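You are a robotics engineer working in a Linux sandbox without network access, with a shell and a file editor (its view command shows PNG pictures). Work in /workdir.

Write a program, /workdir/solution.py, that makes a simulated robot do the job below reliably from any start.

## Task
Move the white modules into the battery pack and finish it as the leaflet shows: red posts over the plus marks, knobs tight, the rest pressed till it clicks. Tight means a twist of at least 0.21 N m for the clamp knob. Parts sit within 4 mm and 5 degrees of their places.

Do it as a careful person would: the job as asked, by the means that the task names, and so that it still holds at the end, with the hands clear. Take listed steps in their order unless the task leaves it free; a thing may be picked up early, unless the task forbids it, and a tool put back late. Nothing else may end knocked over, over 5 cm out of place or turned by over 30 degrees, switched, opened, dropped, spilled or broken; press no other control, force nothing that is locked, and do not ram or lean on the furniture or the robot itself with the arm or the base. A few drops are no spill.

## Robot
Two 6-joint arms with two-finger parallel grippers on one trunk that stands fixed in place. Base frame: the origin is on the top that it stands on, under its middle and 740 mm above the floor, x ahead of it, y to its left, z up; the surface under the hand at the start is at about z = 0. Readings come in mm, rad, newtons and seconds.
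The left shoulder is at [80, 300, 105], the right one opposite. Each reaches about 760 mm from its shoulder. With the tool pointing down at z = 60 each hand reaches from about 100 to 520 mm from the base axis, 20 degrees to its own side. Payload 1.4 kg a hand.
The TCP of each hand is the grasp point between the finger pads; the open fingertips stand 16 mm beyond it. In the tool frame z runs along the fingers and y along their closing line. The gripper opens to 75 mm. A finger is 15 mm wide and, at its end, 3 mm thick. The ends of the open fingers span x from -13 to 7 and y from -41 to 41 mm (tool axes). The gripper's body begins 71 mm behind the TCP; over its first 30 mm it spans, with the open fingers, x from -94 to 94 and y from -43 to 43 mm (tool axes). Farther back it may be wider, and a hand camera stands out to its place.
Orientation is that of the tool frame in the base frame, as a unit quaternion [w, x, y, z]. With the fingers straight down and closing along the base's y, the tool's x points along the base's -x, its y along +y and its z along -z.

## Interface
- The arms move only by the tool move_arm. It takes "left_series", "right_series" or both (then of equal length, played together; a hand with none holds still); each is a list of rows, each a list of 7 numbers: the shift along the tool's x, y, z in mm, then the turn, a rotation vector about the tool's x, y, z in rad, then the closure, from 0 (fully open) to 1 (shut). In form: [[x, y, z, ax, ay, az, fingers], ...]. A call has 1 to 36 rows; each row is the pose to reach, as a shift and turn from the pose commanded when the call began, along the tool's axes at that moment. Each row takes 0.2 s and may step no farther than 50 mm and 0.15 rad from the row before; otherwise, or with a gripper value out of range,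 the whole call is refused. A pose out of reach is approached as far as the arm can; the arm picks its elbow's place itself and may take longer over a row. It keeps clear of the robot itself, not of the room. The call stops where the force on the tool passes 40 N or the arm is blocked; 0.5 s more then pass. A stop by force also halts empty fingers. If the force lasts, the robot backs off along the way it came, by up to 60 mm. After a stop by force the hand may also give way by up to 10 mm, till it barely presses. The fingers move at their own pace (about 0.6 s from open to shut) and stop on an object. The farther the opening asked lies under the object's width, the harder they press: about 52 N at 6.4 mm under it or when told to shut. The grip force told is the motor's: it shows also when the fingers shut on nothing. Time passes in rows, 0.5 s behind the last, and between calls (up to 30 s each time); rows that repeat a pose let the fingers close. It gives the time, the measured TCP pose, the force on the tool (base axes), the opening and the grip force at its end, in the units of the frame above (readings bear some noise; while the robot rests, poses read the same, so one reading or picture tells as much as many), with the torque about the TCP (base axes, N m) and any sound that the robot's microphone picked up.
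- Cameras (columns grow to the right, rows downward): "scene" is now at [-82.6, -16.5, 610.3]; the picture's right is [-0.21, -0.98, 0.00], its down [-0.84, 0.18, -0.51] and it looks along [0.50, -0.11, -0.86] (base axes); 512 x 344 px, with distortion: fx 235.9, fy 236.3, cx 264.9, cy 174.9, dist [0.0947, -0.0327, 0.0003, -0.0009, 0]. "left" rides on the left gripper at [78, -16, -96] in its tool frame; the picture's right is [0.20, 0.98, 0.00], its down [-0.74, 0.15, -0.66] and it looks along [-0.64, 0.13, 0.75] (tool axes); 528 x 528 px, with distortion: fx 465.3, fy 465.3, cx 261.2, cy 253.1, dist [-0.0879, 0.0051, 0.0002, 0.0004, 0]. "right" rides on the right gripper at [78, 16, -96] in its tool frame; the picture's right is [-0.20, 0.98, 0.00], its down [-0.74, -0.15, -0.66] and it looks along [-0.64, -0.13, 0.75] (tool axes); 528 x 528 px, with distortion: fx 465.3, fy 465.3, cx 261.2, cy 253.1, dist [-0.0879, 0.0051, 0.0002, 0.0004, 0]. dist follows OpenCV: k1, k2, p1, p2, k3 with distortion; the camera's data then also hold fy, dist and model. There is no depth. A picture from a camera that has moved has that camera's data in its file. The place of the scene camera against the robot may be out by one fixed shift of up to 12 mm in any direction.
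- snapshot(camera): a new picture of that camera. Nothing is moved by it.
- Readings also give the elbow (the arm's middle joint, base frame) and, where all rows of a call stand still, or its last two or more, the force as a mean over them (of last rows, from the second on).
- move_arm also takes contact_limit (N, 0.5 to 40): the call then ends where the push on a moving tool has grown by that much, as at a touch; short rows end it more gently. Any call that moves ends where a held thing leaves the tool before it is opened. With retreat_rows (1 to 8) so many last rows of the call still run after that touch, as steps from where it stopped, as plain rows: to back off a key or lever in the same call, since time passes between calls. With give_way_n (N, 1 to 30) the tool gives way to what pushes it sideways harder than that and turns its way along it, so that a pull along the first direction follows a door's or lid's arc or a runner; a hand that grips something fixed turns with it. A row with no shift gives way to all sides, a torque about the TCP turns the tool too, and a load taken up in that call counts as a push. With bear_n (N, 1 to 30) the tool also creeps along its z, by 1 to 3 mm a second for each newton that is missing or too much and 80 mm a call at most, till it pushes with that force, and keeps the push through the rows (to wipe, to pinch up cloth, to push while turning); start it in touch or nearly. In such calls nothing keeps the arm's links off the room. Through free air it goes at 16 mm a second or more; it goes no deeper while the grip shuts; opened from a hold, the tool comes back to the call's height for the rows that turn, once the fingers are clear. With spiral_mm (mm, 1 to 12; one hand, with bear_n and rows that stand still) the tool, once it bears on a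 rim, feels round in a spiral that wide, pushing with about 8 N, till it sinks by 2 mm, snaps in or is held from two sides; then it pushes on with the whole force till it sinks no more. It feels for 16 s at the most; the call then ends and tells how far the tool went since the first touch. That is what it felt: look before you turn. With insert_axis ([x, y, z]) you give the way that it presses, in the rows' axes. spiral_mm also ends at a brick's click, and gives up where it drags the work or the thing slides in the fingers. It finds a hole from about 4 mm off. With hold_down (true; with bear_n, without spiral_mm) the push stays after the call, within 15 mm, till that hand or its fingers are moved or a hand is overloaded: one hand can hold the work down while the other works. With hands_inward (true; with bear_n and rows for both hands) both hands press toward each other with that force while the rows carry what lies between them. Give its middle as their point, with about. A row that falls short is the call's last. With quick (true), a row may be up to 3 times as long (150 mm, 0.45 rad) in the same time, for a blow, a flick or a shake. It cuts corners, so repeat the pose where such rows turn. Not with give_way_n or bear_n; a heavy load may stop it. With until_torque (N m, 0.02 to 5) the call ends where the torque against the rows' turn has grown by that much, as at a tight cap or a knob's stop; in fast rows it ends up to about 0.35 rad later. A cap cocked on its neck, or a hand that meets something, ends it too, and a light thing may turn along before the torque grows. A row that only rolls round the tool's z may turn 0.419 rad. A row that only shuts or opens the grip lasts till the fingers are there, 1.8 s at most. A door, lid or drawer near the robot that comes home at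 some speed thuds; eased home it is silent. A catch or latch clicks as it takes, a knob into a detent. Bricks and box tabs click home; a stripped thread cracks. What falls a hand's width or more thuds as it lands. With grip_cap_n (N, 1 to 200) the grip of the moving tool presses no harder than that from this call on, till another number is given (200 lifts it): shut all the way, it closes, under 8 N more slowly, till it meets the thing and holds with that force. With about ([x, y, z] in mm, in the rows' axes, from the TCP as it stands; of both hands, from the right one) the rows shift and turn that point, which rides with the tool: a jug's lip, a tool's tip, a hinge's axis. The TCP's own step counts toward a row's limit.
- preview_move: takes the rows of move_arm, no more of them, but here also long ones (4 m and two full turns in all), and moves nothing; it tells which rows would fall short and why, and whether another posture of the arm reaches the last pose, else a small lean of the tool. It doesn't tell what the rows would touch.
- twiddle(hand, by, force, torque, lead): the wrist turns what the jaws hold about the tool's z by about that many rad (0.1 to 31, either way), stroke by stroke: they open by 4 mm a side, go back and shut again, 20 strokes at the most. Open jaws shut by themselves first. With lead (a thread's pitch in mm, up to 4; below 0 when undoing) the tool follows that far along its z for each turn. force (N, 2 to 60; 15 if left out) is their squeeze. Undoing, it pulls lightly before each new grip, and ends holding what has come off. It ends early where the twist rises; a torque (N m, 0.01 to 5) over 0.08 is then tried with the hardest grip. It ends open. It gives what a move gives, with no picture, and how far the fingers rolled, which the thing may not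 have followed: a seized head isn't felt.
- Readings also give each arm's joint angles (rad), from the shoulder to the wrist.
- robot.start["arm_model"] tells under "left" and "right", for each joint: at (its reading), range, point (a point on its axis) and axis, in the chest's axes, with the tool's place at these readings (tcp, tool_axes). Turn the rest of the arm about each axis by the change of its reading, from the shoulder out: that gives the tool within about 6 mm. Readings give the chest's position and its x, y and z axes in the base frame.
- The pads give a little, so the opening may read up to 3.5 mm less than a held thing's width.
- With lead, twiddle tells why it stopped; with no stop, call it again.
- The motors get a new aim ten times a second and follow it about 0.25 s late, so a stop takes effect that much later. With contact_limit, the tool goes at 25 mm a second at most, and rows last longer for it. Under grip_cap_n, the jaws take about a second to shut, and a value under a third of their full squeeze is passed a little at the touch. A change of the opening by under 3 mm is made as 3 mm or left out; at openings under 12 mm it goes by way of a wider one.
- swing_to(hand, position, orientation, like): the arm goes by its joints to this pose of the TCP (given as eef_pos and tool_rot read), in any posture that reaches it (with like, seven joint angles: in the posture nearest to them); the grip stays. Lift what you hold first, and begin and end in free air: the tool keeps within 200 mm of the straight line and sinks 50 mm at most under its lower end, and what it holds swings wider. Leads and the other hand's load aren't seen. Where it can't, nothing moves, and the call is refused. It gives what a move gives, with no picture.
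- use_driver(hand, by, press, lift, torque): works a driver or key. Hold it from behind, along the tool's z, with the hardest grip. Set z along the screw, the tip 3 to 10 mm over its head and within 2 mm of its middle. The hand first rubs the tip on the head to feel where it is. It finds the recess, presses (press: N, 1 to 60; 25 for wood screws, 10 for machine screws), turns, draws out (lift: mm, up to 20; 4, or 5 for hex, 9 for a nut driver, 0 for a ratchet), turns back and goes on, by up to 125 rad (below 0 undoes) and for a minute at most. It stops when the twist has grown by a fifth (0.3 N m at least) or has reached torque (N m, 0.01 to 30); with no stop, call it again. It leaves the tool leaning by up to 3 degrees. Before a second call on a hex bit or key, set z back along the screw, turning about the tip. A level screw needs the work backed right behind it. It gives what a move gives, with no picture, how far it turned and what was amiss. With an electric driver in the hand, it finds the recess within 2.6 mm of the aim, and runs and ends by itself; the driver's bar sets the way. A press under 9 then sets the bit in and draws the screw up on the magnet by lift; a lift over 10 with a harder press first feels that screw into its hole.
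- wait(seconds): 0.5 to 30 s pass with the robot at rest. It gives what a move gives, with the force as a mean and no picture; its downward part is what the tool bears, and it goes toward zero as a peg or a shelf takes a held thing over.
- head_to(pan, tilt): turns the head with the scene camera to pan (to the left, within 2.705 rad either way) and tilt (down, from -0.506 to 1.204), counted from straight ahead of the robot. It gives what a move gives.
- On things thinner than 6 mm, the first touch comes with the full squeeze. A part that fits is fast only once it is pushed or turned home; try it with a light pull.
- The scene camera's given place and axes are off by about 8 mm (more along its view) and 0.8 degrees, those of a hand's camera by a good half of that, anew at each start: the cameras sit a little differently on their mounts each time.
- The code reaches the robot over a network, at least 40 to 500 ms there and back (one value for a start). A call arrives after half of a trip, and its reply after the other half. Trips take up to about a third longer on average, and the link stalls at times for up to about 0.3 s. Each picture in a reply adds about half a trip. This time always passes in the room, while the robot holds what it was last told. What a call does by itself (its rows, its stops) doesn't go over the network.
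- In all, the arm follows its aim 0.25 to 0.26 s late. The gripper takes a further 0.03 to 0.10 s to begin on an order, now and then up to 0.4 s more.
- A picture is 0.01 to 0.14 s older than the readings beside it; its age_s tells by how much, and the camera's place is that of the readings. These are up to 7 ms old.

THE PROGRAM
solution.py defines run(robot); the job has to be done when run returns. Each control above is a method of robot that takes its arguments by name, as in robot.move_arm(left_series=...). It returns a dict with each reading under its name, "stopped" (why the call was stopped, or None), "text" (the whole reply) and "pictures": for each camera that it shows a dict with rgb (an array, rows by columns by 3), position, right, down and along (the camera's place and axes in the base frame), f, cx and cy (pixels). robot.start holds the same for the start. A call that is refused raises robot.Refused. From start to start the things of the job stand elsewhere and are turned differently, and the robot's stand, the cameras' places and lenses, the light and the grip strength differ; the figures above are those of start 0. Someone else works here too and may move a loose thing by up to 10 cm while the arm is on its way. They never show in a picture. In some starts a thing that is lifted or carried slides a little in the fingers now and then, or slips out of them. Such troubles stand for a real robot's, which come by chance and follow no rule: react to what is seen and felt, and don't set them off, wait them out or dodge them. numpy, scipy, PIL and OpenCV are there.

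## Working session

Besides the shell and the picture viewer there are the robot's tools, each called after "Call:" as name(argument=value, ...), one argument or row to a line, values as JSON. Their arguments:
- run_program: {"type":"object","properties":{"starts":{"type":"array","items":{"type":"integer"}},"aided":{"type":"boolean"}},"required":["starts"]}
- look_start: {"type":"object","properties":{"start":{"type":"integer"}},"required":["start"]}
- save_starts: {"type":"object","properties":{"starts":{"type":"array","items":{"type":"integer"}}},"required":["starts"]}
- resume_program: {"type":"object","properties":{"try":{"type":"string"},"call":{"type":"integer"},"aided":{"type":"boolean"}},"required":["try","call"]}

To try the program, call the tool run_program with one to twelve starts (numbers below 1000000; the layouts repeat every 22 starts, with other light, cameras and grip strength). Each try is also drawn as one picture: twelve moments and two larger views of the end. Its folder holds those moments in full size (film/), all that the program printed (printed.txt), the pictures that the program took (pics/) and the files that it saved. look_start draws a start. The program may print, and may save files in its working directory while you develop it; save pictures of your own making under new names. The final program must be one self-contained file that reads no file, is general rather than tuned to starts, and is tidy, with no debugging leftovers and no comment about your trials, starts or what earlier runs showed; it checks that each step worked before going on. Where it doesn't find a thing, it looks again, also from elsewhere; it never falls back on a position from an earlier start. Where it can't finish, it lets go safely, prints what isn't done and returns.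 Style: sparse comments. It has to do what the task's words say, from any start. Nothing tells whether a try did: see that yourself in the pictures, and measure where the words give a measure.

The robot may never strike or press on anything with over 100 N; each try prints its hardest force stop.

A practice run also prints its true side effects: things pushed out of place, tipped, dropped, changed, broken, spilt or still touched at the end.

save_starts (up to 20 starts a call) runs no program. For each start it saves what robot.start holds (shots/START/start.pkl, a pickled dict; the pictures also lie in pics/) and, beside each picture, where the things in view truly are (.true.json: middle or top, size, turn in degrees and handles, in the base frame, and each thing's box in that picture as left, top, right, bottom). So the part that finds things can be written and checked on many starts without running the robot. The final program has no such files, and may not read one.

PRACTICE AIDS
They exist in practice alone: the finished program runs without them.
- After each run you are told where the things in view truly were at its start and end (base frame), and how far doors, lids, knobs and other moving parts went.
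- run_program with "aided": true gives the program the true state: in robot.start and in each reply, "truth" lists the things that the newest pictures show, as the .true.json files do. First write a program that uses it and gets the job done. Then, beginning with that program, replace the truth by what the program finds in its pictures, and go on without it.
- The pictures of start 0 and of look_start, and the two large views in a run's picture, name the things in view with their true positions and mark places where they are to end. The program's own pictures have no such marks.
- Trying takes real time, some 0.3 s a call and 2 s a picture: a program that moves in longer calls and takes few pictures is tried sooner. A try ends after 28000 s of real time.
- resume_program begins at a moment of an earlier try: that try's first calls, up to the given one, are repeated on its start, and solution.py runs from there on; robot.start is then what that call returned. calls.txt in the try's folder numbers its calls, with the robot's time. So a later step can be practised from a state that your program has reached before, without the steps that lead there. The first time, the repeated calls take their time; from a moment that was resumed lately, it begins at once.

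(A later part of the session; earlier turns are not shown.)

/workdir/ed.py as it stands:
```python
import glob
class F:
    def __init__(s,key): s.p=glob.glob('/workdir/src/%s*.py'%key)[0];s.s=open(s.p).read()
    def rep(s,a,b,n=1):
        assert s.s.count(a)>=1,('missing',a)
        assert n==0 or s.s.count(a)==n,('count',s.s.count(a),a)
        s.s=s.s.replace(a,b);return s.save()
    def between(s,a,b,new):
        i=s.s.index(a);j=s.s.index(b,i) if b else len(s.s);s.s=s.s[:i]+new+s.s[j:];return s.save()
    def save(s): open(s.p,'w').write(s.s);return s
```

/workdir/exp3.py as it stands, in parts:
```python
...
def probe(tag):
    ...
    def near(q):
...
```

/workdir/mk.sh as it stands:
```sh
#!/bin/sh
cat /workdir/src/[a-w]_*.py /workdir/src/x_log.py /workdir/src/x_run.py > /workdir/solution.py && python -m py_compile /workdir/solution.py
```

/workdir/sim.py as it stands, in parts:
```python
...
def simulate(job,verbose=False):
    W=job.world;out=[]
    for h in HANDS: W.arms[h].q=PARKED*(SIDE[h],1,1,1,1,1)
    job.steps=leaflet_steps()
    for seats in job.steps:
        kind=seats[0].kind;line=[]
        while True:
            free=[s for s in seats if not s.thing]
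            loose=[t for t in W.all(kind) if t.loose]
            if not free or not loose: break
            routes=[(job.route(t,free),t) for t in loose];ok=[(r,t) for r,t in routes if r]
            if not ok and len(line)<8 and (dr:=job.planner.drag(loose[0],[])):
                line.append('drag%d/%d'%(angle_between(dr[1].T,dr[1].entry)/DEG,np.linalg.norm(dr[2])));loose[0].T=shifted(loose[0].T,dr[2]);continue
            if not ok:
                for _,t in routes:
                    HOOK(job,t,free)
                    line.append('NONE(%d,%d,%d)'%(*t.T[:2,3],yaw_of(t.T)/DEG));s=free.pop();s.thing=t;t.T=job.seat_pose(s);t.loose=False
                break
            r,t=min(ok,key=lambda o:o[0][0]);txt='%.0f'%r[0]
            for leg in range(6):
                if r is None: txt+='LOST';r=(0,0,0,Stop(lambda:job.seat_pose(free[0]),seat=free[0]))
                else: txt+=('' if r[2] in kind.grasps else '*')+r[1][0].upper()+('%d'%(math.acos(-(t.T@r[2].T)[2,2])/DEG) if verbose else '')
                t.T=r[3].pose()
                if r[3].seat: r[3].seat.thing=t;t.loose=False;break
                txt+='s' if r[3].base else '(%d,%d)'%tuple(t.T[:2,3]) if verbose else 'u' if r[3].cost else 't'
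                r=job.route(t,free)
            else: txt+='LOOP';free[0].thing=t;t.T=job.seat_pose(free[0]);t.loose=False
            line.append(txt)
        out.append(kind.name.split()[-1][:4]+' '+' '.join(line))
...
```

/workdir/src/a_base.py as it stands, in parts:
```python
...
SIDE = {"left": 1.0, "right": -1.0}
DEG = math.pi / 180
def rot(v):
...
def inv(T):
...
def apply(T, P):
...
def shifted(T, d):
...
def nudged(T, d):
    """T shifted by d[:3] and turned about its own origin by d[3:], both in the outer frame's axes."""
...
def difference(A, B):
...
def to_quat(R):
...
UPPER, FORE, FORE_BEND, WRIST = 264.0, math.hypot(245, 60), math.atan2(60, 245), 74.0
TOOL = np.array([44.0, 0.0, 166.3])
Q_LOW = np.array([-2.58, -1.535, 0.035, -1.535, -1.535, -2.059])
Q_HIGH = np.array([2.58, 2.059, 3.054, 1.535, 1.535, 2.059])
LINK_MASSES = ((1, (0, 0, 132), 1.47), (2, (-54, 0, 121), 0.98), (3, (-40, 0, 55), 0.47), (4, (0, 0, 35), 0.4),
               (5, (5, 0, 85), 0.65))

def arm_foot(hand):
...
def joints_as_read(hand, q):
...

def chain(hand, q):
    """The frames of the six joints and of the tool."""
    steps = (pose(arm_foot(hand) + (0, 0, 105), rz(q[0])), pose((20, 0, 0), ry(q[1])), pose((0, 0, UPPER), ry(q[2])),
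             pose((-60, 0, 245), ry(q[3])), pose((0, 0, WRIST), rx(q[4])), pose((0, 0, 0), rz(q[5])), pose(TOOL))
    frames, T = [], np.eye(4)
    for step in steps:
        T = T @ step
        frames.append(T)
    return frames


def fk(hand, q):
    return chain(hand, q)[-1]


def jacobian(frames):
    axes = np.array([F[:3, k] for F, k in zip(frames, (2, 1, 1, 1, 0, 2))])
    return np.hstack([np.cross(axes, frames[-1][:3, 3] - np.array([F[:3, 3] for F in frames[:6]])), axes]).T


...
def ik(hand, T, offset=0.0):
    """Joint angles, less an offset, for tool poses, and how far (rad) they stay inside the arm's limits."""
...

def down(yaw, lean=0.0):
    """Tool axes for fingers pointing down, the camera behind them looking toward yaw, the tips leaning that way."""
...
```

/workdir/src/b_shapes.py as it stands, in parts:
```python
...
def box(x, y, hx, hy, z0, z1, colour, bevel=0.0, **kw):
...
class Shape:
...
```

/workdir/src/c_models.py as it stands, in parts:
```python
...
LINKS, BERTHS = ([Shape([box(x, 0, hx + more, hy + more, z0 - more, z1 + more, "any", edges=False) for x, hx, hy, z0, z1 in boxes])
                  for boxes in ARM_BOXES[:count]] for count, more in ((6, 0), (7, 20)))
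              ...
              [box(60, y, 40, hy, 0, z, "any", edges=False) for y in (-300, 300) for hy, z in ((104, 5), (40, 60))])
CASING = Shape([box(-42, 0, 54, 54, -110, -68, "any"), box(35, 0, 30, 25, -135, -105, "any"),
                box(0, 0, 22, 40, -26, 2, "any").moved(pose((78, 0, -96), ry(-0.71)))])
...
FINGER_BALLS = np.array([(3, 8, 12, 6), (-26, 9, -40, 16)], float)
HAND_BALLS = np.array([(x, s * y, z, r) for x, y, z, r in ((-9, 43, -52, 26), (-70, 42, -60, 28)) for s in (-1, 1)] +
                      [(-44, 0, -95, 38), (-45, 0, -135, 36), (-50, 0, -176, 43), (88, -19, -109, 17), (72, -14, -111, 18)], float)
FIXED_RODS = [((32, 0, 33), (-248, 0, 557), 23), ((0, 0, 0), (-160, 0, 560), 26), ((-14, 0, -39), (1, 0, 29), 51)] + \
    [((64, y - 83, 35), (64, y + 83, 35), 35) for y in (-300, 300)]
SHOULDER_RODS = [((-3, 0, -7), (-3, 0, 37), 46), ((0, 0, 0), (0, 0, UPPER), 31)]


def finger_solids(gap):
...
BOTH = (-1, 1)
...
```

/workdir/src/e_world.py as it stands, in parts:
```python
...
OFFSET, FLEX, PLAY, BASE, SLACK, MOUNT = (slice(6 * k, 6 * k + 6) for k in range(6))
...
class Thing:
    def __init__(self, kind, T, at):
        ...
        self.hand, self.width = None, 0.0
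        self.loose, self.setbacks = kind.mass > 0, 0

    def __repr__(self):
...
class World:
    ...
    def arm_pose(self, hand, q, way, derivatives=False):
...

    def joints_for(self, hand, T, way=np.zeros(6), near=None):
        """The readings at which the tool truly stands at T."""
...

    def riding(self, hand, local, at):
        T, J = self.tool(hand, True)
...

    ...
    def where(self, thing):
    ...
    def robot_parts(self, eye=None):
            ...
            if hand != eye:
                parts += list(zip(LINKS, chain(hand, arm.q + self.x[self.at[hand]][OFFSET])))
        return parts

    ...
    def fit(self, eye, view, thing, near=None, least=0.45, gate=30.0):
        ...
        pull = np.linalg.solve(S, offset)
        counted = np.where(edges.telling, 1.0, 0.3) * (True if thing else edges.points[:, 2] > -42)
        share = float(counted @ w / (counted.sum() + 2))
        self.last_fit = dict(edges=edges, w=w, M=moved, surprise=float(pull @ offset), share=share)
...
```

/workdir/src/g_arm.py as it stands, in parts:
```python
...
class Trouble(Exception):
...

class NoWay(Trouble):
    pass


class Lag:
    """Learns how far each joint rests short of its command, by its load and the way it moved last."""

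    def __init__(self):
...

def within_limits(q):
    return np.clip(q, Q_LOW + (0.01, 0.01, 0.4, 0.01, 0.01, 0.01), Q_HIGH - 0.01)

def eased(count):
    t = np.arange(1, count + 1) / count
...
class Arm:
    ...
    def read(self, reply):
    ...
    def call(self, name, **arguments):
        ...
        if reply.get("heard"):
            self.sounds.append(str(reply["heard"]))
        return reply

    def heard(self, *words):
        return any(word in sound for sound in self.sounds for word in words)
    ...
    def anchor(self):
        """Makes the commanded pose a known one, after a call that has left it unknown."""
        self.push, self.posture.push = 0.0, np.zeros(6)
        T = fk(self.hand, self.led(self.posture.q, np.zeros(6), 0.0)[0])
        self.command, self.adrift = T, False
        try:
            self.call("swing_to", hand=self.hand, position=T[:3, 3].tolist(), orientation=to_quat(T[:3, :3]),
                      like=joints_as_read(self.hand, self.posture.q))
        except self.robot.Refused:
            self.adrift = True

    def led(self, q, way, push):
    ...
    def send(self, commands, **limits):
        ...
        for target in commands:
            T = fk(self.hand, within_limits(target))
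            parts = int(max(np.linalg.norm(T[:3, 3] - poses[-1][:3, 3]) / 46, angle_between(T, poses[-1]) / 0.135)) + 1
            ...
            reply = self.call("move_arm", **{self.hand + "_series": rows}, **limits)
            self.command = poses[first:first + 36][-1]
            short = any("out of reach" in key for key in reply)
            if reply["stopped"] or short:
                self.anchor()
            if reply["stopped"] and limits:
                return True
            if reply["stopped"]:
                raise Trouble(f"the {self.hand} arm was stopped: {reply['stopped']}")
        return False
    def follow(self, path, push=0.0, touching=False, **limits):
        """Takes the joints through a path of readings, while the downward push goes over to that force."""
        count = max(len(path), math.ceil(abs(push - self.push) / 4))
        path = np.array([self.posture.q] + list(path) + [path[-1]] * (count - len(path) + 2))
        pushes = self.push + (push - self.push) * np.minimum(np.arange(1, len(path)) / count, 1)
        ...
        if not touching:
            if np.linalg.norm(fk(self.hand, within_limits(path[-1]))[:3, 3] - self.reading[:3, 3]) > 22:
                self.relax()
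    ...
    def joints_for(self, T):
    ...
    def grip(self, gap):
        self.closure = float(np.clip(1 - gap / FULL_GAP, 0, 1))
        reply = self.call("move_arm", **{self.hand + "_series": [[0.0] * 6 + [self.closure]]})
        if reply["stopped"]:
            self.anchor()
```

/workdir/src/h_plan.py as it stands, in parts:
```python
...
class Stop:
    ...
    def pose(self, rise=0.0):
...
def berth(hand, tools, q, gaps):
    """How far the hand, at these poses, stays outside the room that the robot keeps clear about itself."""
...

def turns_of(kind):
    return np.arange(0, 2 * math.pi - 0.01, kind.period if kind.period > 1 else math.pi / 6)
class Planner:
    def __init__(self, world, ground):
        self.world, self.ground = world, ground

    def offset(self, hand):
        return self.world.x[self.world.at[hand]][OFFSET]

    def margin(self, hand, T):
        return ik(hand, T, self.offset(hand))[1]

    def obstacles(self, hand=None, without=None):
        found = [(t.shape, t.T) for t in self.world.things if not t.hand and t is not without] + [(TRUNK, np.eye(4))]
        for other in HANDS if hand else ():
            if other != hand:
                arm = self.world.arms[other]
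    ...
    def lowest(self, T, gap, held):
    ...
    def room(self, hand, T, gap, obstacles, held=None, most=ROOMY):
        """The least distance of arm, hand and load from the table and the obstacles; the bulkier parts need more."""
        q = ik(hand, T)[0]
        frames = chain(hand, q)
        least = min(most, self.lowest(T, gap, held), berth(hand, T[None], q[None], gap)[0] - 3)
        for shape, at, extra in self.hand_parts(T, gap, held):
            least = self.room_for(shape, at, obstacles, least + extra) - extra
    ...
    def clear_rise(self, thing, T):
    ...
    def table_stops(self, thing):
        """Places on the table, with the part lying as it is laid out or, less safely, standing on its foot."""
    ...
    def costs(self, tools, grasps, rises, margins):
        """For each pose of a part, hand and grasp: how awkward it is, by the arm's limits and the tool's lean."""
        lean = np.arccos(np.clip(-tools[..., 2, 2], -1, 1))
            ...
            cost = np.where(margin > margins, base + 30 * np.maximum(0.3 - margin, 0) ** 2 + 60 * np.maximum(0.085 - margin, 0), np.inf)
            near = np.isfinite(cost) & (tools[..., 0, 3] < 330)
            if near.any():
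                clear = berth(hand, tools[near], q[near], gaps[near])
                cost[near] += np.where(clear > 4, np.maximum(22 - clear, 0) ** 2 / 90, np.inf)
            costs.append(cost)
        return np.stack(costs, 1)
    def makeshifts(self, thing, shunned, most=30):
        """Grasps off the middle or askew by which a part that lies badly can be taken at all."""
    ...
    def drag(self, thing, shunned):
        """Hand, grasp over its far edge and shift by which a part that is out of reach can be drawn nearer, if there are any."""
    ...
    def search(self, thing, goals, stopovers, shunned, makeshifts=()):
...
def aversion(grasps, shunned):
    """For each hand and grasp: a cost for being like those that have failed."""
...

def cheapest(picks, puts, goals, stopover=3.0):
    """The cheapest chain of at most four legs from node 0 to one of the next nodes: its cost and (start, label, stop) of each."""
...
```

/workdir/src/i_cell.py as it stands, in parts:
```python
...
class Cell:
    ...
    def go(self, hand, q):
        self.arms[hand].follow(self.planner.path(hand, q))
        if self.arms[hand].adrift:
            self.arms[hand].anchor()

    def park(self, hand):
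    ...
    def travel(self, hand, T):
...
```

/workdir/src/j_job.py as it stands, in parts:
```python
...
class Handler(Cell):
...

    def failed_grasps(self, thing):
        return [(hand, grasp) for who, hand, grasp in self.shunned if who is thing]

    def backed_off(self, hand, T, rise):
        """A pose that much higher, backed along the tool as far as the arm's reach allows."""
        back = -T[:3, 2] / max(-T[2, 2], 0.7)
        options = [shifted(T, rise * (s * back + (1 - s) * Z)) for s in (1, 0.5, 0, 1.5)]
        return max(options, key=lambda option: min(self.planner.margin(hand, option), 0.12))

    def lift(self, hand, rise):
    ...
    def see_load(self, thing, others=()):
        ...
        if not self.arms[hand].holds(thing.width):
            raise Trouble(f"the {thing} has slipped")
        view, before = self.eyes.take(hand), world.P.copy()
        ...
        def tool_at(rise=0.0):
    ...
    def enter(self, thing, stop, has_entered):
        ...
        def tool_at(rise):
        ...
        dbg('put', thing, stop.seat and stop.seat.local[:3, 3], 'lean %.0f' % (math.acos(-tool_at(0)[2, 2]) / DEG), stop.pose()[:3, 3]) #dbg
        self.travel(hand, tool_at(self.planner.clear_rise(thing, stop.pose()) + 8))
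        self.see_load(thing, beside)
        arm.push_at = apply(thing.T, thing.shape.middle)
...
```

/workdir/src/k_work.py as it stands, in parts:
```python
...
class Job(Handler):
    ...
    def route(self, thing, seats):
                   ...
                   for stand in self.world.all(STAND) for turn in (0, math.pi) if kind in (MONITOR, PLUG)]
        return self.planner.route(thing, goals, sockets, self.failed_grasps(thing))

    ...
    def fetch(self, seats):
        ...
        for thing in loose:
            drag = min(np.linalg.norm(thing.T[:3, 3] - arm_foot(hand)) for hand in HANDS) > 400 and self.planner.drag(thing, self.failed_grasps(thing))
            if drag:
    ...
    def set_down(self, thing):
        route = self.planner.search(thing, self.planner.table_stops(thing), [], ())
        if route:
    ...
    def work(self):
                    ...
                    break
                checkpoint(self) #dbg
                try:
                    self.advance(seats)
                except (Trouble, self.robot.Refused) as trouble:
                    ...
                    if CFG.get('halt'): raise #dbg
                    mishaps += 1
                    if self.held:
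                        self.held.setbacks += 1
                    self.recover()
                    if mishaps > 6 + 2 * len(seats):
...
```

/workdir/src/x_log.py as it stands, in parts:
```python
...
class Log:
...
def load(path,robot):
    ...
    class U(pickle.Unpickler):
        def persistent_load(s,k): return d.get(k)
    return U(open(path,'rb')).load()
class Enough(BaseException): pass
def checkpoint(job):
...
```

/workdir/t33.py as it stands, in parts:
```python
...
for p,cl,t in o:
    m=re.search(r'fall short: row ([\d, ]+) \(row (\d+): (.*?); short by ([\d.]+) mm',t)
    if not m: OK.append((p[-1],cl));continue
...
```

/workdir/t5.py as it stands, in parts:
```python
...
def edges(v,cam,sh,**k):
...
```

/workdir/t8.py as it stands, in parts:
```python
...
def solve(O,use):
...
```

```bash
cd /workdir && cat > t42.py <<'E'
import sys,re;sys.argv=['x']
exec(open('devw.py').read())
qo,out=pickle.load(open('runs/030_start0/probe.pkl','rb'))
hand='right'
def pts(q,c):
    fr=chain(hand,q);gap=75*(1-c)
    fingers=np.vstack([FINGER_BALLS*(1,s,1,1)+(0,s*gap/2,0,0) for s in BOTH]);balls=np.vstack([fingers,HAND_BALLS*(1,SIDE[hand],1,1)])
    P=np.vstack([apply(fr[-1],balls[:,:3]),fr[3][:3,3],fr[4][:3,3],apply(fr[2],(-60,0,170))]);r=np.append(balls[:,3],[40,40,32])
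    return P,r
def dist(P,r,a,b):
    a=np.array(a,float);al=np.subtract(b,a);off=P-a-np.clip((P-a)@al/(al@al),0,1)[:,None]*al;return np.linalg.norm(off,axis=1)-r
F=chain('left',qo)
rods={'col':(F[1][:3,3],F[2][:3,3]),'base':((60,300,20),(60,300,105)),'foot':((64,217,35),(64,383,35))}
from collections import Counter
print(Counter(re.search(r'row \d+: ([^;]*)',t).group(1) if 'short' in t else 'ok' for _,_,t in out))
rows=[]
for path,c,t in out:
    if 'other arm' in t:
        k=int(re.search(r'\(row (\d+):',t).group(1))-1
        if k<6: continue
        P,r=pts(path[k],c);d={n:dist(P,r,*ab) for n,ab in rods.items()}
        rows.append((d['col'].min(),d['col'].argmin(),d['base'].min(),d['base'].argmin(),d['foot'].min(),*P[d['col'].argmin()]))
rows=np.array(rows);np.set_printoptions(precision=0,suppress=True)
for b in np.unique(rows[:,1]): x=rows[rows[:,1]==b];print(int(b),len(x),'col',np.percentile(x[:,0],[0,25,50,75,100]),'base',np.percentile(x[:,2],[0,50,100]),'z',np.percentile(x[:,7],[0,50,100]))
print(rows[np.argsort(-rows[:,0])][:14])
E
python t42.py
```

```text
Counter({'the arm would meet the other arm': 109, "the arm would meet the robot's body": 90, 'ok': 61})
0 1 col [36. 36. 36. 36. 36.] base [36. 36. 36.] z [126. 126. 126.]
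2 15 col [28. 38. 52. 56. 65.] base [22. 39. 54.] z [ 67. 103. 137.]
4 17 col [30. 41. 50. 55. 59.] base [33. 41. 69.] z [ 91. 135. 185.]
5 2 col [31. 35. 40. 45. 50.] base [43. 44. 46.] z [163. 166. 168.]
6 21 col [27. 33. 40. 61. 80.] base [22. 52. 80.] z [ 79. 152. 214.]
7 39 col [26. 31. 38. 46. 78.] base [23. 52. 92.] z [ 99. 160. 218.]
10 6 col [58. 71. 79. 85. 86.] base [69. 73. 82.] z [142. 177. 216.]
11 7 col [29. 35. 36. 45. 58.] base [26. 41. 70.] z [ 86. 130. 186.]
13 1 col [77. 77. 77. 77. 77.] base [76. 76. 76.] z [219. 219. 219.]
[[ 86.  10.  82.  10.  65.  73. 188. 159.]
 [ 85.  10.  74.  10.  35.  78. 191. 142.]
 [ 84.  10.  69.   4.  44.  94. 191. 203.]
 [ 80.   6.  59.   6.  30.  54. 213.  92.]
 [ 78.   7.  81.   6.  86. 152. 258. 186.]
 [ 77.  13.  76.  10.  41. 100. 202. 219.]
 [ 77.   6.  80.   6.  76. 142. 247. 152.]
 [ 74.  10.  69.   7.  41. 101. 205. 175.]
 [ 70.  10.  75.   6.  62.  88. 203. 216.]
 [ 69.   6.  53.   6.  40. 100. 230.  92.]
 [ 67.   6.  69.   6.  63.  44. 224. 163.]
 [ 65.   2.  46.   2.  42.  97. 263.  78.]
 [ 64.   7.  60.   6.  51. 124. 248. 137.]
 [ 64.   6.  52.   6.  70.  63. 226. 134.]]
```

```bash
cd /workdir && for f in runs/02[1-9]*/dbg.txt; do grep -n "not where it was" $f | while read l; do n=${l%%:*}; echo "== $f $l" | cut -c1-110; sed -n "$((n-3)),$((n+8))p" $f | grep " pick " | cut -c1-100; done; done | head -70; ls runs/029_start3
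```

```text
== runs/025_start0/dbg.txt 35:108 TROUBLE the module is not where it was
106 pick module right lean 0 gap 70 [118.9 -96.3   0. ]
== runs/025_start10/dbg.txt 24:68 TROUBLE the module is not where it was
66 pick module left lean 10 gap 70 [290.6 260.9  -0.1]
== runs/025_start6/dbg.txt 231:298 TROUBLE the module is not where it was
301 pick module left lean 0 gap 70 [ 89.6 114.8  -0.1]
== runs/029_start22/dbg.txt 265:733 TROUBLE the cell monitor is not where it was
728 pick cell monitor right lean 22 gap 56 [ 68.3 147.2  10.1] MAKESHIFT [12.  -1.  24.6] 0
740 pick cell monitor left lean 1 gap 63 [ 68.3 148.4  10.7] MAKESHIFT [12.  -1.  24.6] 0
== runs/029_start22/dbg.txt 302:833 TROUBLE the service plug is not where it was
831 pick service plug left lean 42 gap 54 [417.  379.1  11.7] 
== runs/029_start24/dbg.txt 267:723 TROUBLE the cell monitor is not where it was
721 pick cell monitor left lean 10 gap 42 [188.4 -61.3   0. ] 
727 pick cell monitor right lean 42 gap 63 [197.2 -57.7  10.2] 
== runs/029_start3/dbg.txt 134:386 TROUBLE the clamp knob is not where it was
383 pick clamp knob right lean 0 gap 49 [ 540.3 -227.6    0.1] 
389 pick clamp knob right lean 0 gap 49 [ 520.5 -230.1    0. ] 
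== runs/029_start36/dbg.txt 43:132 TROUBLE the module is not where it was
120 pick module left lean 35 gap 75 [639.5 542.9   0.1] MAKESHIFT [  0.  -20.   38.7] 34
133 pick module left lean 50 gap 64 [569.7 543.8  -0.2] MAKESHIFT [ 0.  0. 43.] 8
== runs/029_start36/dbg.txt 63:181 TROUBLE the cooling spacer is not where it was
177 pick cooling spacer left lean 20 gap 33 [396.2   1.6   5.9] 
184 pick cooling spacer left lean 20 gap 33 [395.1   2.4   6. ] 
== runs/029_start36/dbg.txt 68:188 TROUBLE the cooling spacer is not where it was
184 pick cooling spacer left lean 20 gap 33 [395.1   2.4   6. ] 
191 pick cooling spacer left lean 20 gap 33 [395.2   2.3   6. ] 
== runs/029_start36/dbg.txt 133:327 TROUBLE the clamp frame is not where it was
325 pick clamp frame left lean 16 gap 74 [499.5 273.1  13.7] 
330 pick clamp frame left lean 16 gap 74 [499.1 272.7  13.9] 
== runs/029_start36/dbg.txt 138:332 TROUBLE the clamp frame is not where it was
330 pick clamp frame left lean 16 gap 74 [499.1 272.7  13.9] 
335 pick clamp frame left lean 16 gap 74 [499.1 272.7  13.9] 
calls.txt
ck_106.pkl
ck_117.pkl
ck_133.pkl
ck_144.pkl
ck_153.pkl
ck_162.pkl
ck_172.pkl
ck_182.pkl
ck_196.pkl
ck_205.pkl
ck_217.pkl
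ck_226.pkl
ck_239.pkl
ck_250.pkl
ck_258.pkl
ck_268.pkl
ck_282.pkl
ck_292.pkl
ck_300.pkl
ck_312.pkl
ck_325.pkl
ck_335.pkl
ck_353.pkl
ck_362.pkl
ck_377.pkl
ck_383.pkl
ck_387.pkl
ck_398.pkl
ck_40.pkl
ck_411.pkl
ck_462.pkl
ck_52.pkl
ck_526.pkl
ck_542.pkl
ck_552.pkl
ck_566.pkl
ck_577.pkl
ck_595.pkl
ck_605.pkl
ck_617.pkl
ck_621.pkl
ck_635.pkl
ck_64.pkl
ck_652.pkl
ck_663.pkl
ck_674.pkl
ck_684.pkl
ck_695.pkl
ck_705.pkl
ck_714.pkl
ck_728.pkl
ck_74.pkl
ck_743.pkl
ck_757.pkl
ck_766.pkl
ck_776.pkl
ck_89.pkl
ck_98.pkl
ck_end.pkl
dbg.txt
film
film.png
lags.pkl
log.pkl
pics
printed.txt
solution.py
```

```bash
cd /workdir && sed -n 28,45p runs/025_start0/dbg.txt | cut -c1-150; echo; sed -n 18,34p runs/025_start10/dbg.txt | cut -c1-150; head -c 600 runs/025_start10/printed.txt; ls runs/025_start10/film | head -20
```

```text
95 ---
95 put module None lean 10 [ 120. -100.    0.]
98 load 4.0 0.64 2.8 [0.6 0.2 6.5 | -0.2 -1.1 -0.2]
101 over [2.6 -0.9 3.8 | 0.3 -0.3 -0.2] down [3.7 -0.9 1.1 | 0.0 -0.5 0.1] []
104 ---
104 costs [0.0]
106 pick module right lean 0 gap 70 [118.9 -96.3   0. ]
108 TROUBLE the module is not where it was
109 ---
109 search ['module'] [  90. -110.    0.]
111 search ['module'] [160. -50.   0.]
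111 search ['module'] [  10. -130.    0.]
111 search ['module'] [ 150. -200.    0.]
113 search ['module'] [ 70. -10.   0.]
115 search ['module'] [ 210. -120.    0.]
115 TROUBLE no module was found within reach
115 ---
115 TROUBLE no module was found within reach

55 put module [99.  0. 10.] lean 0 [232.1  99.2   9.8]
61 over [0.1 -0.2 21.3 | 0.1 0.1 -0.1] down [1.0 0.2 0.5 | 0.1 -0.1 0.2] []
62 press 8 [232.1  98.7  59.2] []
66 ---
66 costs [0.1, 0.1, 0.1]
66 pick module left lean 10 gap 70 [290.6 260.9  -0.1]
68 TROUBLE the module is not where it was
69 ---
71 search ['module'] [260. 250.   0.]
73 search ['module'] [350. 230.   0.]
75 search ['module'] [300. 340.   0.]
75 search ['module'] [170. 220.   0.]
77 search ['module'] [290. 160.   0.]
77 search ['module'] [200. 330.   0.]
77 costs [0.1, 0.1]
77 pick module left lean 10 gap 70 [439.3 252.5   0.2]
84 at grasp [0.1 0.6 0.8 | -0.1 0.0 -0.1] gap 49.8 50
Trying again: the module is not where it was
Trying again: no module was found within reach
Trying again: no free way for the right arm
Trying again: no free way for the right arm
Trying again: no free way for the right arm
Trying again: no free way for the right arm
Trying again: no free way for the right arm
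Trying again: no free way for the right arm
Trying again: no free way for the right arm
Trying again: no free way for the right arm
Trying again: no free way for the right arm
Trying again: no free way for the right arm
Trying again: no free way for the right arm
Trying again: no free wa00_0s.png
01_35s.png
02_63s.png
03_104s.png
04_158s.png
05_235s.png
06_300s.png
07_412s.png
08_525s.png
09_687s.png
10_724s.png
11_802s.png
```

```bash
cd /workdir && python pv.py 025_start10 66 80 3 0.7 && cp v/m.png v/a.png && python pv.py 025_start0 104 116 3 0.7
```

```text
(no output)
```

View /workdir/v/a.png

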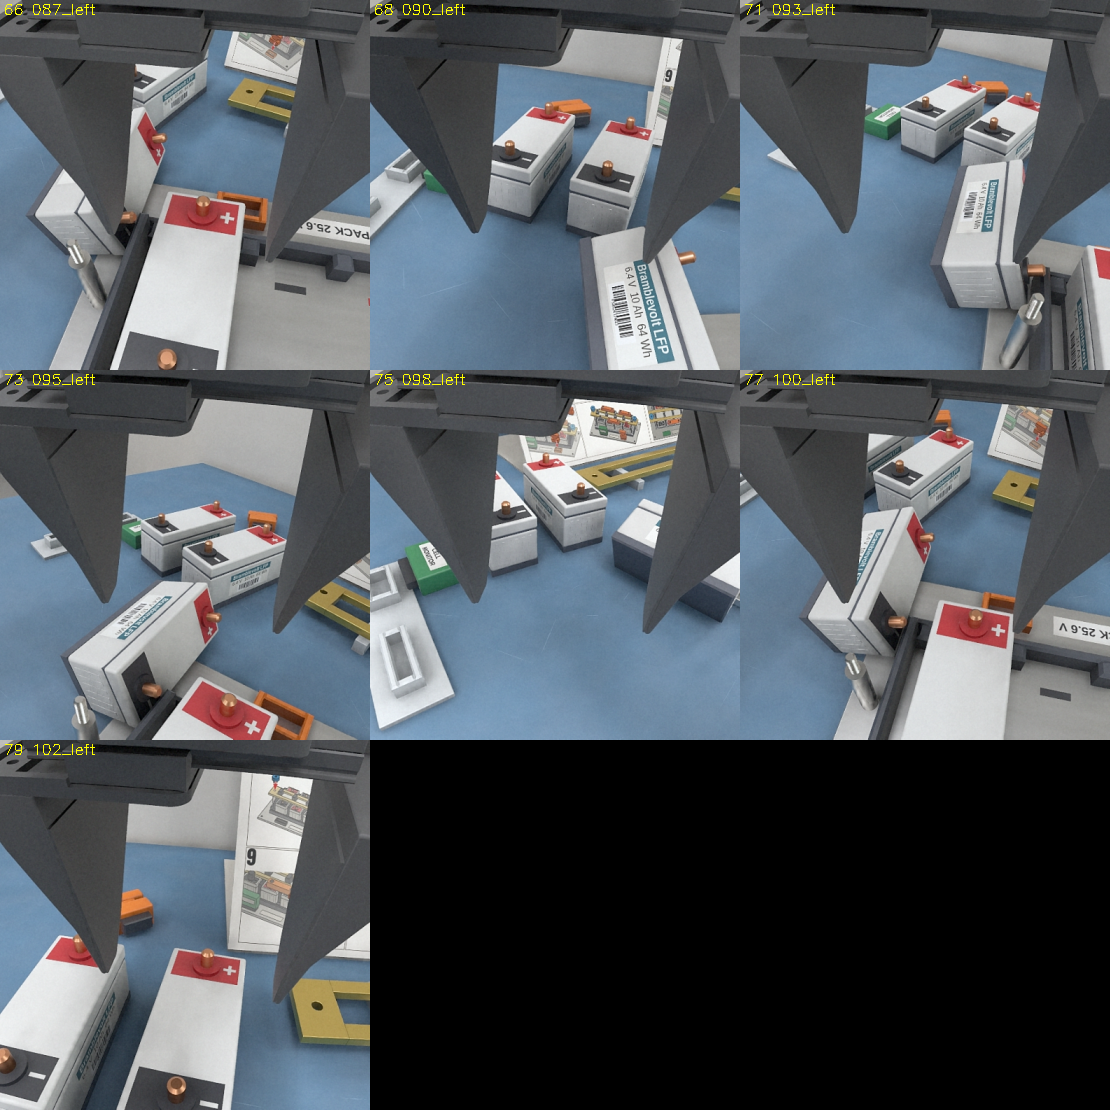

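View /workdir/v/m.png

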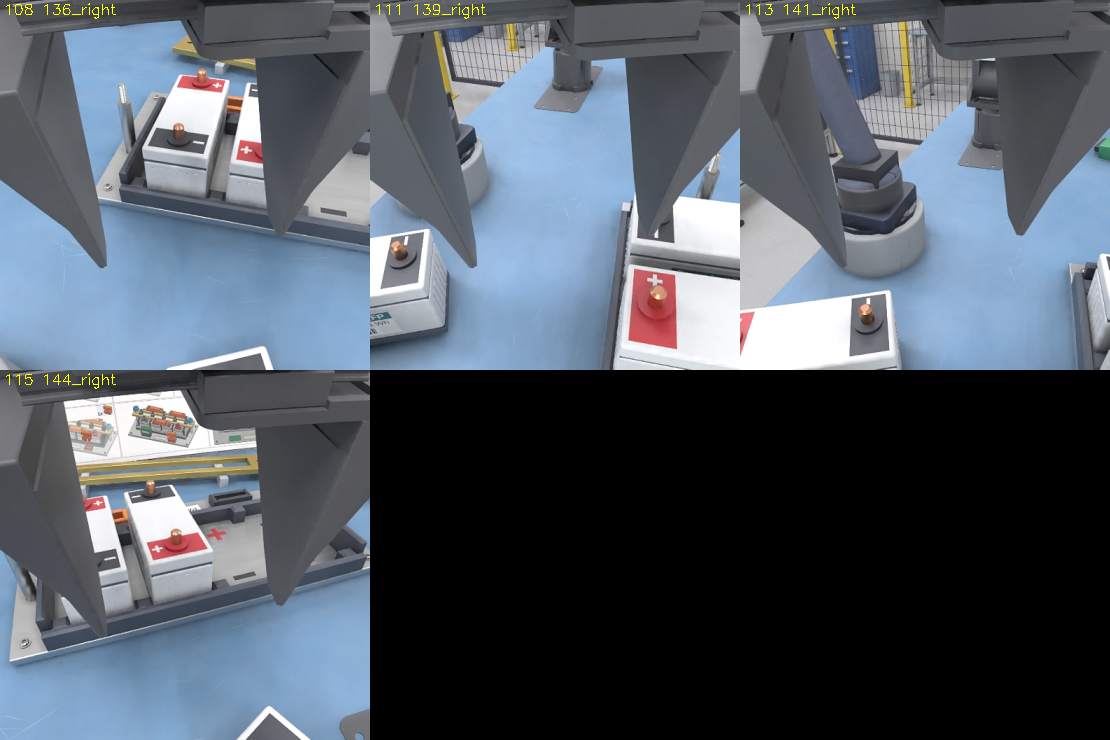

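```bash
cd /workdir && cp -r src src_v29 && python - <<'E'
from ed import F
a=F('a')
a.rep('''TOOL = np.array([44.0, 0.0, 166.3])
''','''TOOL = np.array([44.0, 0.0, 166.3])
JOINTS = ((2, (0, 0, 105)), (1, (20, 0, 0)), (1, (0, 0, UPPER)), (1, (-60, 0, 245)), (0, (0, 0, WRIST)), (2, (0, 0, 0)))
''')
a.rep('''Q_LOW = np.array([-2.58, -1.535, 0.035, -1.535, -1.535, -2.059])
Q_HIGH = np.array([2.58, 2.059, 3.054, 1.535, 1.535, 2.059])
''','''Q_LOW = np.array([-2.58, -1.535, 0.035, -1.535, -1.535, -2.059])
Q_HIGH = np.array([2.58, 2.059, 3.054, 1.535, 1.535, 2.059])
LEAST_ELBOW = 0.435
''')
a.between('def chain(hand, q):','def fk(','''def chain(hand, q):
    """The frames of the six joints and of the tool, for one posture or many."""
    frames, T, c, s = [], pose(arm_foot(hand)), np.cos(q), np.sin(q)
    for k, (axis, origin) in enumerate(JOINTS):
        i, j = (axis + 1) % 3, (axis + 2) % 3
        step = np.zeros(c.shape[:-1] + (4, 4)) + pose(origin)
        step[..., i, i] = step[..., j, j] = c[..., k]
        step[..., j, i], step[..., i, j] = s[..., k], -s[..., k]
        T = T @ step
        frames.append(T)
    return frames + [T @ pose(TOOL)]


''')
a.rep('''    axes = np.array([F[:3, k] for F, k in zip(frames, (2, 1, 1, 1, 0, 2))])''','''    axes = np.array([F[:3, axis] for F, (axis, _) in zip(frames, JOINTS)])''')
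a.rep('''def down(yaw, lean=0.0):''','''def within_limits(q, spare=0.0):
    return np.clip(q, np.where(np.arange(6) == 2, LEAST_ELBOW, Q_LOW) + spare, Q_HIGH - spare)


def reach(hand, T):
    """Joint angles for a tool pose; where it is out of reach, the tool leans so that its fingers still get there."""
    q, weights = ik(hand, T)[0], np.repeat([1.0, 50.0], 3)
    for _ in range(0 if np.array_equal(q, within_limits(q, 0.02)) else 8):
        free, q = np.ones(6, bool), within_limits(q, 0.02)
        frames = chain(hand, q)
        for _ in range(3):
            J = weights[:, None] * jacobian(frames) * free
            step = np.linalg.solve(J.T @ J + 100 * np.eye(6), J.T @ (weights * difference(T, frames[-1])))
            free &= np.abs(within_limits(q + 1e-3 * step, 0.02) - q) > 5e-4 * np.abs(step)
        q = q + np.clip(step, -0.15, 0.15)
    return within_limits(q, 0.02)


def down(yaw, lean=0.0):''')
g=F('g')
g.between('def within_limits(q):','def eased','')
g.rep('fk(self.hand, within_limits(target))','fk(self.hand, within_limits(target, 0.005))')
g.rep('fk(self.hand, within_limits(path[-1]))','fk(self.hand, path[-1])')
g.rep('''class NoWay(Trouble):
    pass
''','''class NoWay(Trouble):
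    pass


class Slip(Trouble):
    pass
''')
g.rep('''            self.sounds.append(str(reply["heard"]))
''','''            self.sounds.append(str(reply["heard"]))
        if reply.get("stopped"):
            self.adrift = self.other.adrift = True
''')
g.rep('''        """Makes the commanded pose a known one, after a call that has left it unknown."""''','''        """Makes the commanded pose a known one; a stop of either arm leaves it unknown."""''')
g.rep('''        self.command, self.adrift = T, False
        try:
            self.call("swing_to", hand=self.hand, position=T[:3, 3].tolist(), orientation=to_quat(T[:3, :3]),
                      like=joints_as_read(self.hand, self.posture.q))
        except self.robot.Refused:
            self.adrift = True
''','''        self.command, self.adrift = self.reading, True
        with contextlib.suppress(self.robot.Refused):
            if not self.call("swing_to", hand=self.hand, position=T[:3, 3].tolist(), orientation=to_quat(T[:3, :3]),
                             like=joints_as_read(self.hand, self.posture.q))["stopped"]:
                self.command, self.adrift = T, False
''')
g.rep('''                raise Trouble(f"the {self.hand} arm was stopped: {reply['stopped']}")''','''                raise (Slip if "left the tool" in reply["stopped"] else Trouble)(reply["stopped"].split(";")[0])''')
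g.rep('''        count = max(len(path), math.ceil(abs(push - self.push) / 4))
''','''        if self.adrift and not self.push:
            self.anchor()
        count = max(len(path), math.ceil(abs(push - self.push) / 4))
''')
e=F('e')
e.between('    def joints_for(self, hand, T, way','    def riding','''    def joints_for(self, hand, T, way):
        """The readings at which the tool truly stands at T."""
        q = within_limits(self.rough_joints(hand, T)[0])
        for _ in range(2):
            q = reach(hand, T @ inv(self.arm_pose(hand, q, way)) @ fk(hand, q))
        return q

    def rough_joints(self, hand, tools):
        """Roughly the readings for one or many poses of the tool, and how far they stay inside the arm's limits."""
        x, foot = self.x[self.at[hand]], pose(arm_foot(hand))
        return ik(hand, foot @ inv(nudged(foot, x[BASE])) @ tools, x[OFFSET])

    def links(self, hand, q):
        return chain(hand, q + self.x[self.at[hand]][OFFSET])

''')
e.rep('zip(LINKS, chain(hand, arm.q + self.x[self.at[hand]][OFFSET]))','zip(LINKS, self.links(hand, arm.q))')
e.rep('''        self.loose, self.setbacks = kind.mass > 0, 0
''','''        self.loose, self.setbacks, self.fallen = kind.mass > 0, 0, False
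''')
e.rep('''        counted = np.where(edges.telling, 1.0, 0.3) * (True if thing else edges.points[:, 2] > -42)
''','''        faint = min(0.3, (0.4 * edges.telling.sum() + 4) / ((~edges.telling).sum() + 1))
        counted = np.where(edges.telling, 1.0, faint) * (True if thing else edges.points[:, 2] > -42)
''')
E
grep -n "offset(\|joints_for(\|shunned\|within_limits\|berth(" src/*.py | cut -c1-170
```

```text
src/a_base.py:199:def within_limits(q, spare=0.0):
src/a_base.py:206:    for _ in range(0 if np.array_equal(q, within_limits(q, 0.02)) else 8):
src/a_base.py:207:        free, q = np.ones(6, bool), within_limits(q, 0.02)
src/a_base.py:212:            free &= np.abs(within_limits(q + 1e-3 * step, 0.02) - q) > 5e-4 * np.abs(step)
src/a_base.py:214:    return within_limits(q, 0.02)
src/e_world.py:111:    def joints_for(self, hand, T, way):
src/e_world.py:113:        q = within_limits(self.rough_joints(hand, T)[0])
src/g_arm.py:128:            T = fk(self.hand, within_limits(target, 0.005))
src/g_arm.py:171:    def joints_for(self, T):
src/g_arm.py:172:        return self.world.joints_for(self.hand, T, self.posture.way)
src/g_arm.py:176:        return [self.joints_for(blend(A, B, s)) for s in eased(max(count, 3))]
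src/h_plan.py:19:def berth(hand, tools, q, gaps):
src/h_plan.py:44:    def offset(self, hand):
src/h_plan.py:48:        return ik(hand, T, self.offset(hand))[1]
src/h_plan.py:55:                frames = chain(other, arm.q + self.offset(other))
src/h_plan.py:75:        least = min(most, self.lowest(T, gap, held), berth(hand, T[None], q[None], gap)[0] - 3)
src/h_plan.py:177:            q, margin = ik(hand, tools, self.offset(hand))
src/h_plan.py:182:                clear = berth(hand, tools[near], q[near], gaps[near])
src/h_plan.py:187:    def makeshifts(self, thing, shunned, most=30):
src/h_plan.py:191:        cost = self.costs(np.array([[thing.T @ g.entry for g in grasps]]), grasps, [12], LEAST_MARGIN)[0] + aversion(grasps, shunned)
src/h_plan.py:199:    def drag(self, thing, shunned):
src/h_plan.py:204:        cost = self.costs(np.array([[thing.T @ g.entry for g in grasps]]), grasps, [12], LEAST_MARGIN)[0] + aversion(grasps, shunned)
src/h_plan.py:221:    def route(self, thing, goals, stopovers=(), shunned=()):
src/h_plan.py:223:        best = self.search(thing, goals, [], shunned)
src/h_plan.py:226:            best = self.search(thing, goals, stopovers, shunned)
src/h_plan.py:228:                best = self.search(thing, goals, stopovers, shunned, self.makeshifts(thing, shunned)) or best
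src/h_plan.py:231:    def search(self, thing, goals, stopovers, shunned, makeshifts=()):
src/h_plan.py:242:        puts[0] += aversion(grasps, shunned)
src/h_plan.py:290:        q, margins = ik(hand, tools, self.offset(hand))
src/h_plan.py:302:def aversion(grasps, shunned):
src/h_plan.py:304:    return np.array([[sum(2.5 * math.exp(-angle_between(failed.entry, g.entry) / 0.3) for by, failed in shunned if by == hand)
src/i_cell.py:38:        self.go(hand, self.take_up(hand).joints_for(T))
src/j_job.py:28:        self.shunned = []
src/j_job.py:35:        return [(hand, grasp) for who, hand, grasp in self.shunned if who is thing]
src/j_job.py:92:                self.go(helper, self.arms[helper].joints_for(T))
src/j_job.py:100:        self.shunned.append((thing, hand, grasp))
src/j_job.py:140:        self.shunned.pop()
src/k_work.py:57:            arm.follow([arm.joints_for(shifted(arm.tool, (0, 0, -2)))], push=force)
src/k_work.py:135:        arm.follow([arm.joints_for(P) for P in self.orbit(arm.hand, T, stop.pose()[:3, 3], -1)], push=3, until_torque=0.35)
src/k_work.py:137:        arm.follow([arm.joints_for(shifted(low, (0, 0, 5)))], push=-3)
src/k_work.py:143:            arm.follow([arm.joints_for(shifted(low, (0, 0, 12)))], touching=True)
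src/k_work.py:154:            return [arm.joints_for(hold(start - turn)) for turn in turns]
```

```bash
cd /workdir && python - <<'E'
from ed import F
g=F('g')
g.rep('''        if reply.get("stopped"):
            self.adrift = self.other.adrift = True
''','''        for arm in (self, self.other) if reply.get("stopped") else ():
            arm.command, arm.adrift = arm.reading, True
''')
g.rep('''        self.command, self.adrift = self.reading, True
        with''','''        self.adrift = True
        with''')
g.rep('''            self.command = poses[first:first + 36][-1]
            short = any("out of reach" in key for key in reply)
            if reply["stopped"] or short:
                self.anchor()
''','''            if reply["stopped"] or any("out of reach" in key for key in reply):
                self.command = self.reading
                self.anchor()
            else:
                self.command = poses[first:first + 36][-1]
''')
g.rep('''        reply = self.call("move_arm", **{self.hand + "_series": [[0.0] * 6 + [self.closure]]})
        if reply["stopped"]:
            self.anchor()
''','''        self.call("move_arm", **{self.hand + "_series": [[0.0] * 6 + [self.closure]]})
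''')
i=F('i')
i.rep('''        self.arms[hand].follow(self.planner.path(hand, q))
        if self.arms[hand].adrift:
            self.arms[hand].anchor()
''','''        self.arms[hand].follow(self.planner.path(hand, q))
''')
c=F('c')
c.rep('''CASING = Shape([box(-42, 0, 54, 54, -110, -68, "any")''','''CASING = Shape([box(-45, 0, 57, 54, -110, -65, "any")''')
c.rep('''SHOULDER_RODS = [((-3, 0, -7), (-3, 0, 37), 46), ((0, 0, 0), (0, 0, UPPER), 31)]
''','''SHOULDER_RODS = [((-3, 0, -7), (-3, 0, 37), 46), ((0, 0, 0), (0, 0, UPPER), 31)]
PARKED_RADIUS, WRIST_RADIUS = 60.0, 76.0
''')
h=F('h')
h.between('def berth(','def turns_of','''def berth(hand, q, gaps):
    """How far hand and wrist, at these readings, stay outside the room that the robot keeps clear about itself."""
    frames, column = chain(hand, q), arm_foot(hand) * (1, -1, 1)
    tools, shoulder = frames[-1], frames[1]
    fingers = np.vstack([FINGER_BALLS * (1, s, 1, 1) for s in BOTH])
    balls = np.vstack([fingers, HAND_BALLS * (1, SIDE[hand], 1, 1)])
    P = np.einsum("nij,kj->nki", tools[:, :3, :3], balls[:, :3]) + tools[:, None, :3, 3]
    P[:, :4] += np.sign(fingers[:, 1:2]) * (np.reshape(gaps, (-1, 1)) / 2 * tools[:, :3, 1])[:, None]
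    least = np.min([np.linalg.norm(F[:, :2, 3] - column[:2], axis=1) for F in frames[3:5]], axis=0) - PARKED_RADIUS - WRIST_RADIUS
    for points, rods in ((P, FIXED_RODS + [(column + 80 * Z, column + 370 * Z, PARKED_RADIUS)]),
                         ((P - shoulder[:, None, :3, 3]) @ shoulder[:, :3, :3], SHOULDER_RODS)):
        for a, b, radius in rods:
            along = np.subtract(b, a)
            off = points - a - np.clip((points - a) @ along / (along @ along), 0, 1)[..., None] * along
            least = np.minimum(least, (np.linalg.norm(off, axis=-1) - balls[:, 3]).min(1) - radius)
    return least


''')
h.between('''        self.world, self.ground = world, ground

    def offset''','    def obstacles','''        self.world, self.ground = world, ground
        self.failures = []

    def margin(self, hand, T):
        return self.world.rough_joints(hand, T)[1]

    def easiest(self, hand, tools):
        """The first of these poses that is well within reach and clear of the robot, or else the best of them."""
        q, margins = self.world.rough_joints(hand, np.array(tools))
        return tools[np.minimum(np.minimum(margins / 0.12, (berth(hand, q, self.world.arms[hand].gap) - 4) / 12), 1).argmax()]

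''')
h.rep('frames = chain(other, arm.q + self.offset(other))','frames = self.world.links(other, arm.q)')
h.rep('''        q = ik(hand, T)[0]
        frames = chain(hand, q)
        least = min(most, self.lowest(T, gap, held), berth(hand, T[None], q[None], gap)[0] - 3)
''','''        q = self.world.rough_joints(hand, T)[0]
        frames = self.world.links(hand, q)
        least = min(most, self.lowest(T, gap, held), berth(hand, q[None], gap)[0] - 3)
''')
h.rep('''        """For each pose of a part, hand and grasp: how awkward it is, by the arm's limits and the tool's lean."""''',
'''        """For each pose of a part, hand and grasp: how awkward it is, by the arm's limits, the tool's lean and what has failed."""''')
h.rep('q, margin = ik(hand, tools, self.offset(hand))','q, margin = self.world.rough_joints(hand, tools)')
h.rep('''            near = np.isfinite(cost) & (tools[..., 0, 3] < 330)
            if near.any():
                clear = berth(hand, tools[near], q[near], gaps[near])
                cost[near] += np.where(clear > 4, np.maximum(22 - clear, 0) ** 2 / 90, np.inf)
''','''            near = np.isfinite(cost) & (tools[..., 0, 3] < 380)
            if near.any():
                clear = berth(hand, q[near], gaps[near])
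                cost[near] += np.where(clear > 4, np.maximum(22 - clear, 0) ** 2 / 90, np.inf)
            for T in (T for by, T in self.failures if by == hand):
                turn = np.arccos(np.clip((np.sum(tools[..., :3, :3] * T[:3, :3], axis=(-1, -2)) - 1) / 2, -1, 1))
                cost += 2.5 * np.exp(-turn / 0.3 - np.sum((tools[..., :3, 3] - T[:3, 3]) ** 2, axis=-1) / 50 ** 2)
''')
h.rep('def makeshifts(self, thing, shunned, most=30)','def makeshifts(self, thing, most=30)')
h.rep('[0] + aversion(grasps, shunned)','[0]',2)
h.rep('def drag(self, thing, shunned)','def drag(self, thing)')
h.rep('def route(self, thing, goals, stopovers=(), shunned=())','def route(self, thing, goals, stopovers=())')
h.rep('self.search(thing, goals, [], shunned)','self.search(thing, goals, [])')
h.rep('self.search(thing, goals, stopovers, shunned)','self.search(thing, goals, stopovers)')
h.rep('self.search(thing, goals, stopovers, shunned, self.makeshifts(thing, shunned))','self.search(thing, goals, stopovers, self.makeshifts(thing))')
h.rep('def search(self, thing, goals, stopovers, shunned, makeshifts=())','def search(self, thing, goals, stopovers, makeshifts=())')
h.rep('''        puts[0] += aversion(grasps, shunned)
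''','')
h.rep('q, margins = ik(hand, tools, self.offset(hand))','q, margins = self.world.rough_joints(hand, tools)')
h.between('def aversion(','def cheapest','')
j=F('j')
j.rep('''        self.shunned = []
''','''        self.attempt = None
''')
j.between('    def failed_grasps','    def backed_off','')
j.rep('''        options = [shifted(T, rise * (s * back + (1 - s) * Z)) for s in (1, 0.5, 0, 1.5)]
        return max(options, key=lambda option: min(self.planner.margin(hand, option), 0.12))
''','''        return self.planner.easiest(hand, [shifted(T, rise * (s * back + (1 - s) * Z)) for s in (1, 0.5, 0, 1.5)])
''')
j.rep('''        self.shunned.append((thing, hand, grasp))
''','''        self.attempt = (hand, tool_at())
''')
j.rep('''        self.shunned.pop()
''','')
j.rep('''raise Trouble(f"the {thing} has slipped")''','''raise Slip(f"the {thing} has slipped")''')
j.rep('''        self.travel(hand, tool_at(self.planner.clear_rise(thing, stop.pose()) + 8))
''','''        self.attempt = (hand, tool_at(0))
        self.travel(hand, tool_at(self.planner.clear_rise(thing, stop.pose()) + 8))
''')
k=F('k')
k.rep('self.planner.route(thing, goals, sockets, self.failed_grasps(thing))','self.planner.route(thing, goals, sockets)')
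k.rep('self.planner.drag(thing, self.failed_grasps(thing))','self.planner.drag(thing)')
k.rep('self.planner.search(thing, self.planner.table_stops(thing), [], ())','self.planner.search(thing, self.planner.table_stops(thing), [])')
k.rep('''                checkpoint(self) #dbg
''','''                checkpoint(self) #dbg
                self.attempt = None
''')
k.rep('''                    mishaps += 1
''','''                    mishaps += 1
                    if self.attempt and not isinstance(trouble, Slip):
                        self.planner.failures.append(self.attempt)
''')
x=F('x_log')
x.rep('''    return U(open(path,'rb')).load()''','''    job=U(open(path,'rb')).load()
    job.planner.__dict__.setdefault('failures',[]);job.__dict__.setdefault('attempt',None);job.eyes.__dict__.setdefault('last_seen',{});job.eyes.__dict__.setdefault('lost',set())
    for t in job.world.things: t.__dict__.setdefault('fallen',False);t.__dict__.setdefault('setbacks',0)
    return job''')
E
sed -i 's/job.planner.drag(loose\[0\],\[\])/job.planner.drag(loose[0])/' sim.py; ./mk.sh; cat > t43.py <<'E'
import sys;sys.argv=['x']
exec(open('devw.py').read())
rng=np.random.default_rng(0);res=[]
for n in range(600):
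    T=pose((rng.uniform(100,720),rng.uniform(-300,600),rng.uniform(20,160)),rot(np.append(rng.normal(size=2)*.35,0))@down(rng.uniform(-1.5,1.5)))
    q,m=ik('left',T)
    if -0.3<m<0.02:
        t0=time.time();r=reach('left',T);d=difference(fk('left',r),T);d0=difference(fk('left',within_limits(q,.02)),T)
        res.append((m,np.linalg.norm(d[:3]),np.linalg.norm(d[3:])/DEG,np.linalg.norm(d0[:3]),time.time()-t0))
res=np.array(res);np.set_printoptions(precision=3)
for lo,hi in((-.05,.02),(-.12,-.05),(-.2,-.12),(-.3,-.2)):
    x=res[(res[:,0]>lo)&(res[:,0]<=hi)];print(lo,hi,len(x),np.median(x,0)[1:],x.max(0)[1:])
E
export OMP_NUM_THREADS=1 OPENBLAS_NUM_THREADS=1; python t43.py
```

```text
-0.05 0.02 23 [0.146 0.924 4.186 0.003] [ 3.279  4.969 15.132  0.003]
-0.12 -0.05 19 [ 0.729  5.198 24.63   0.003] [ 2.949 10.651 33.638  0.003]
-0.2 -0.12 19 [ 1.283  8.661 44.844  0.003] [19.918 21.845 91.643  0.003]
-0.3 -0.2 21 [ 1.361  7.83  66.354  0.003] [23.648 23.806 87.935  0.004]
```

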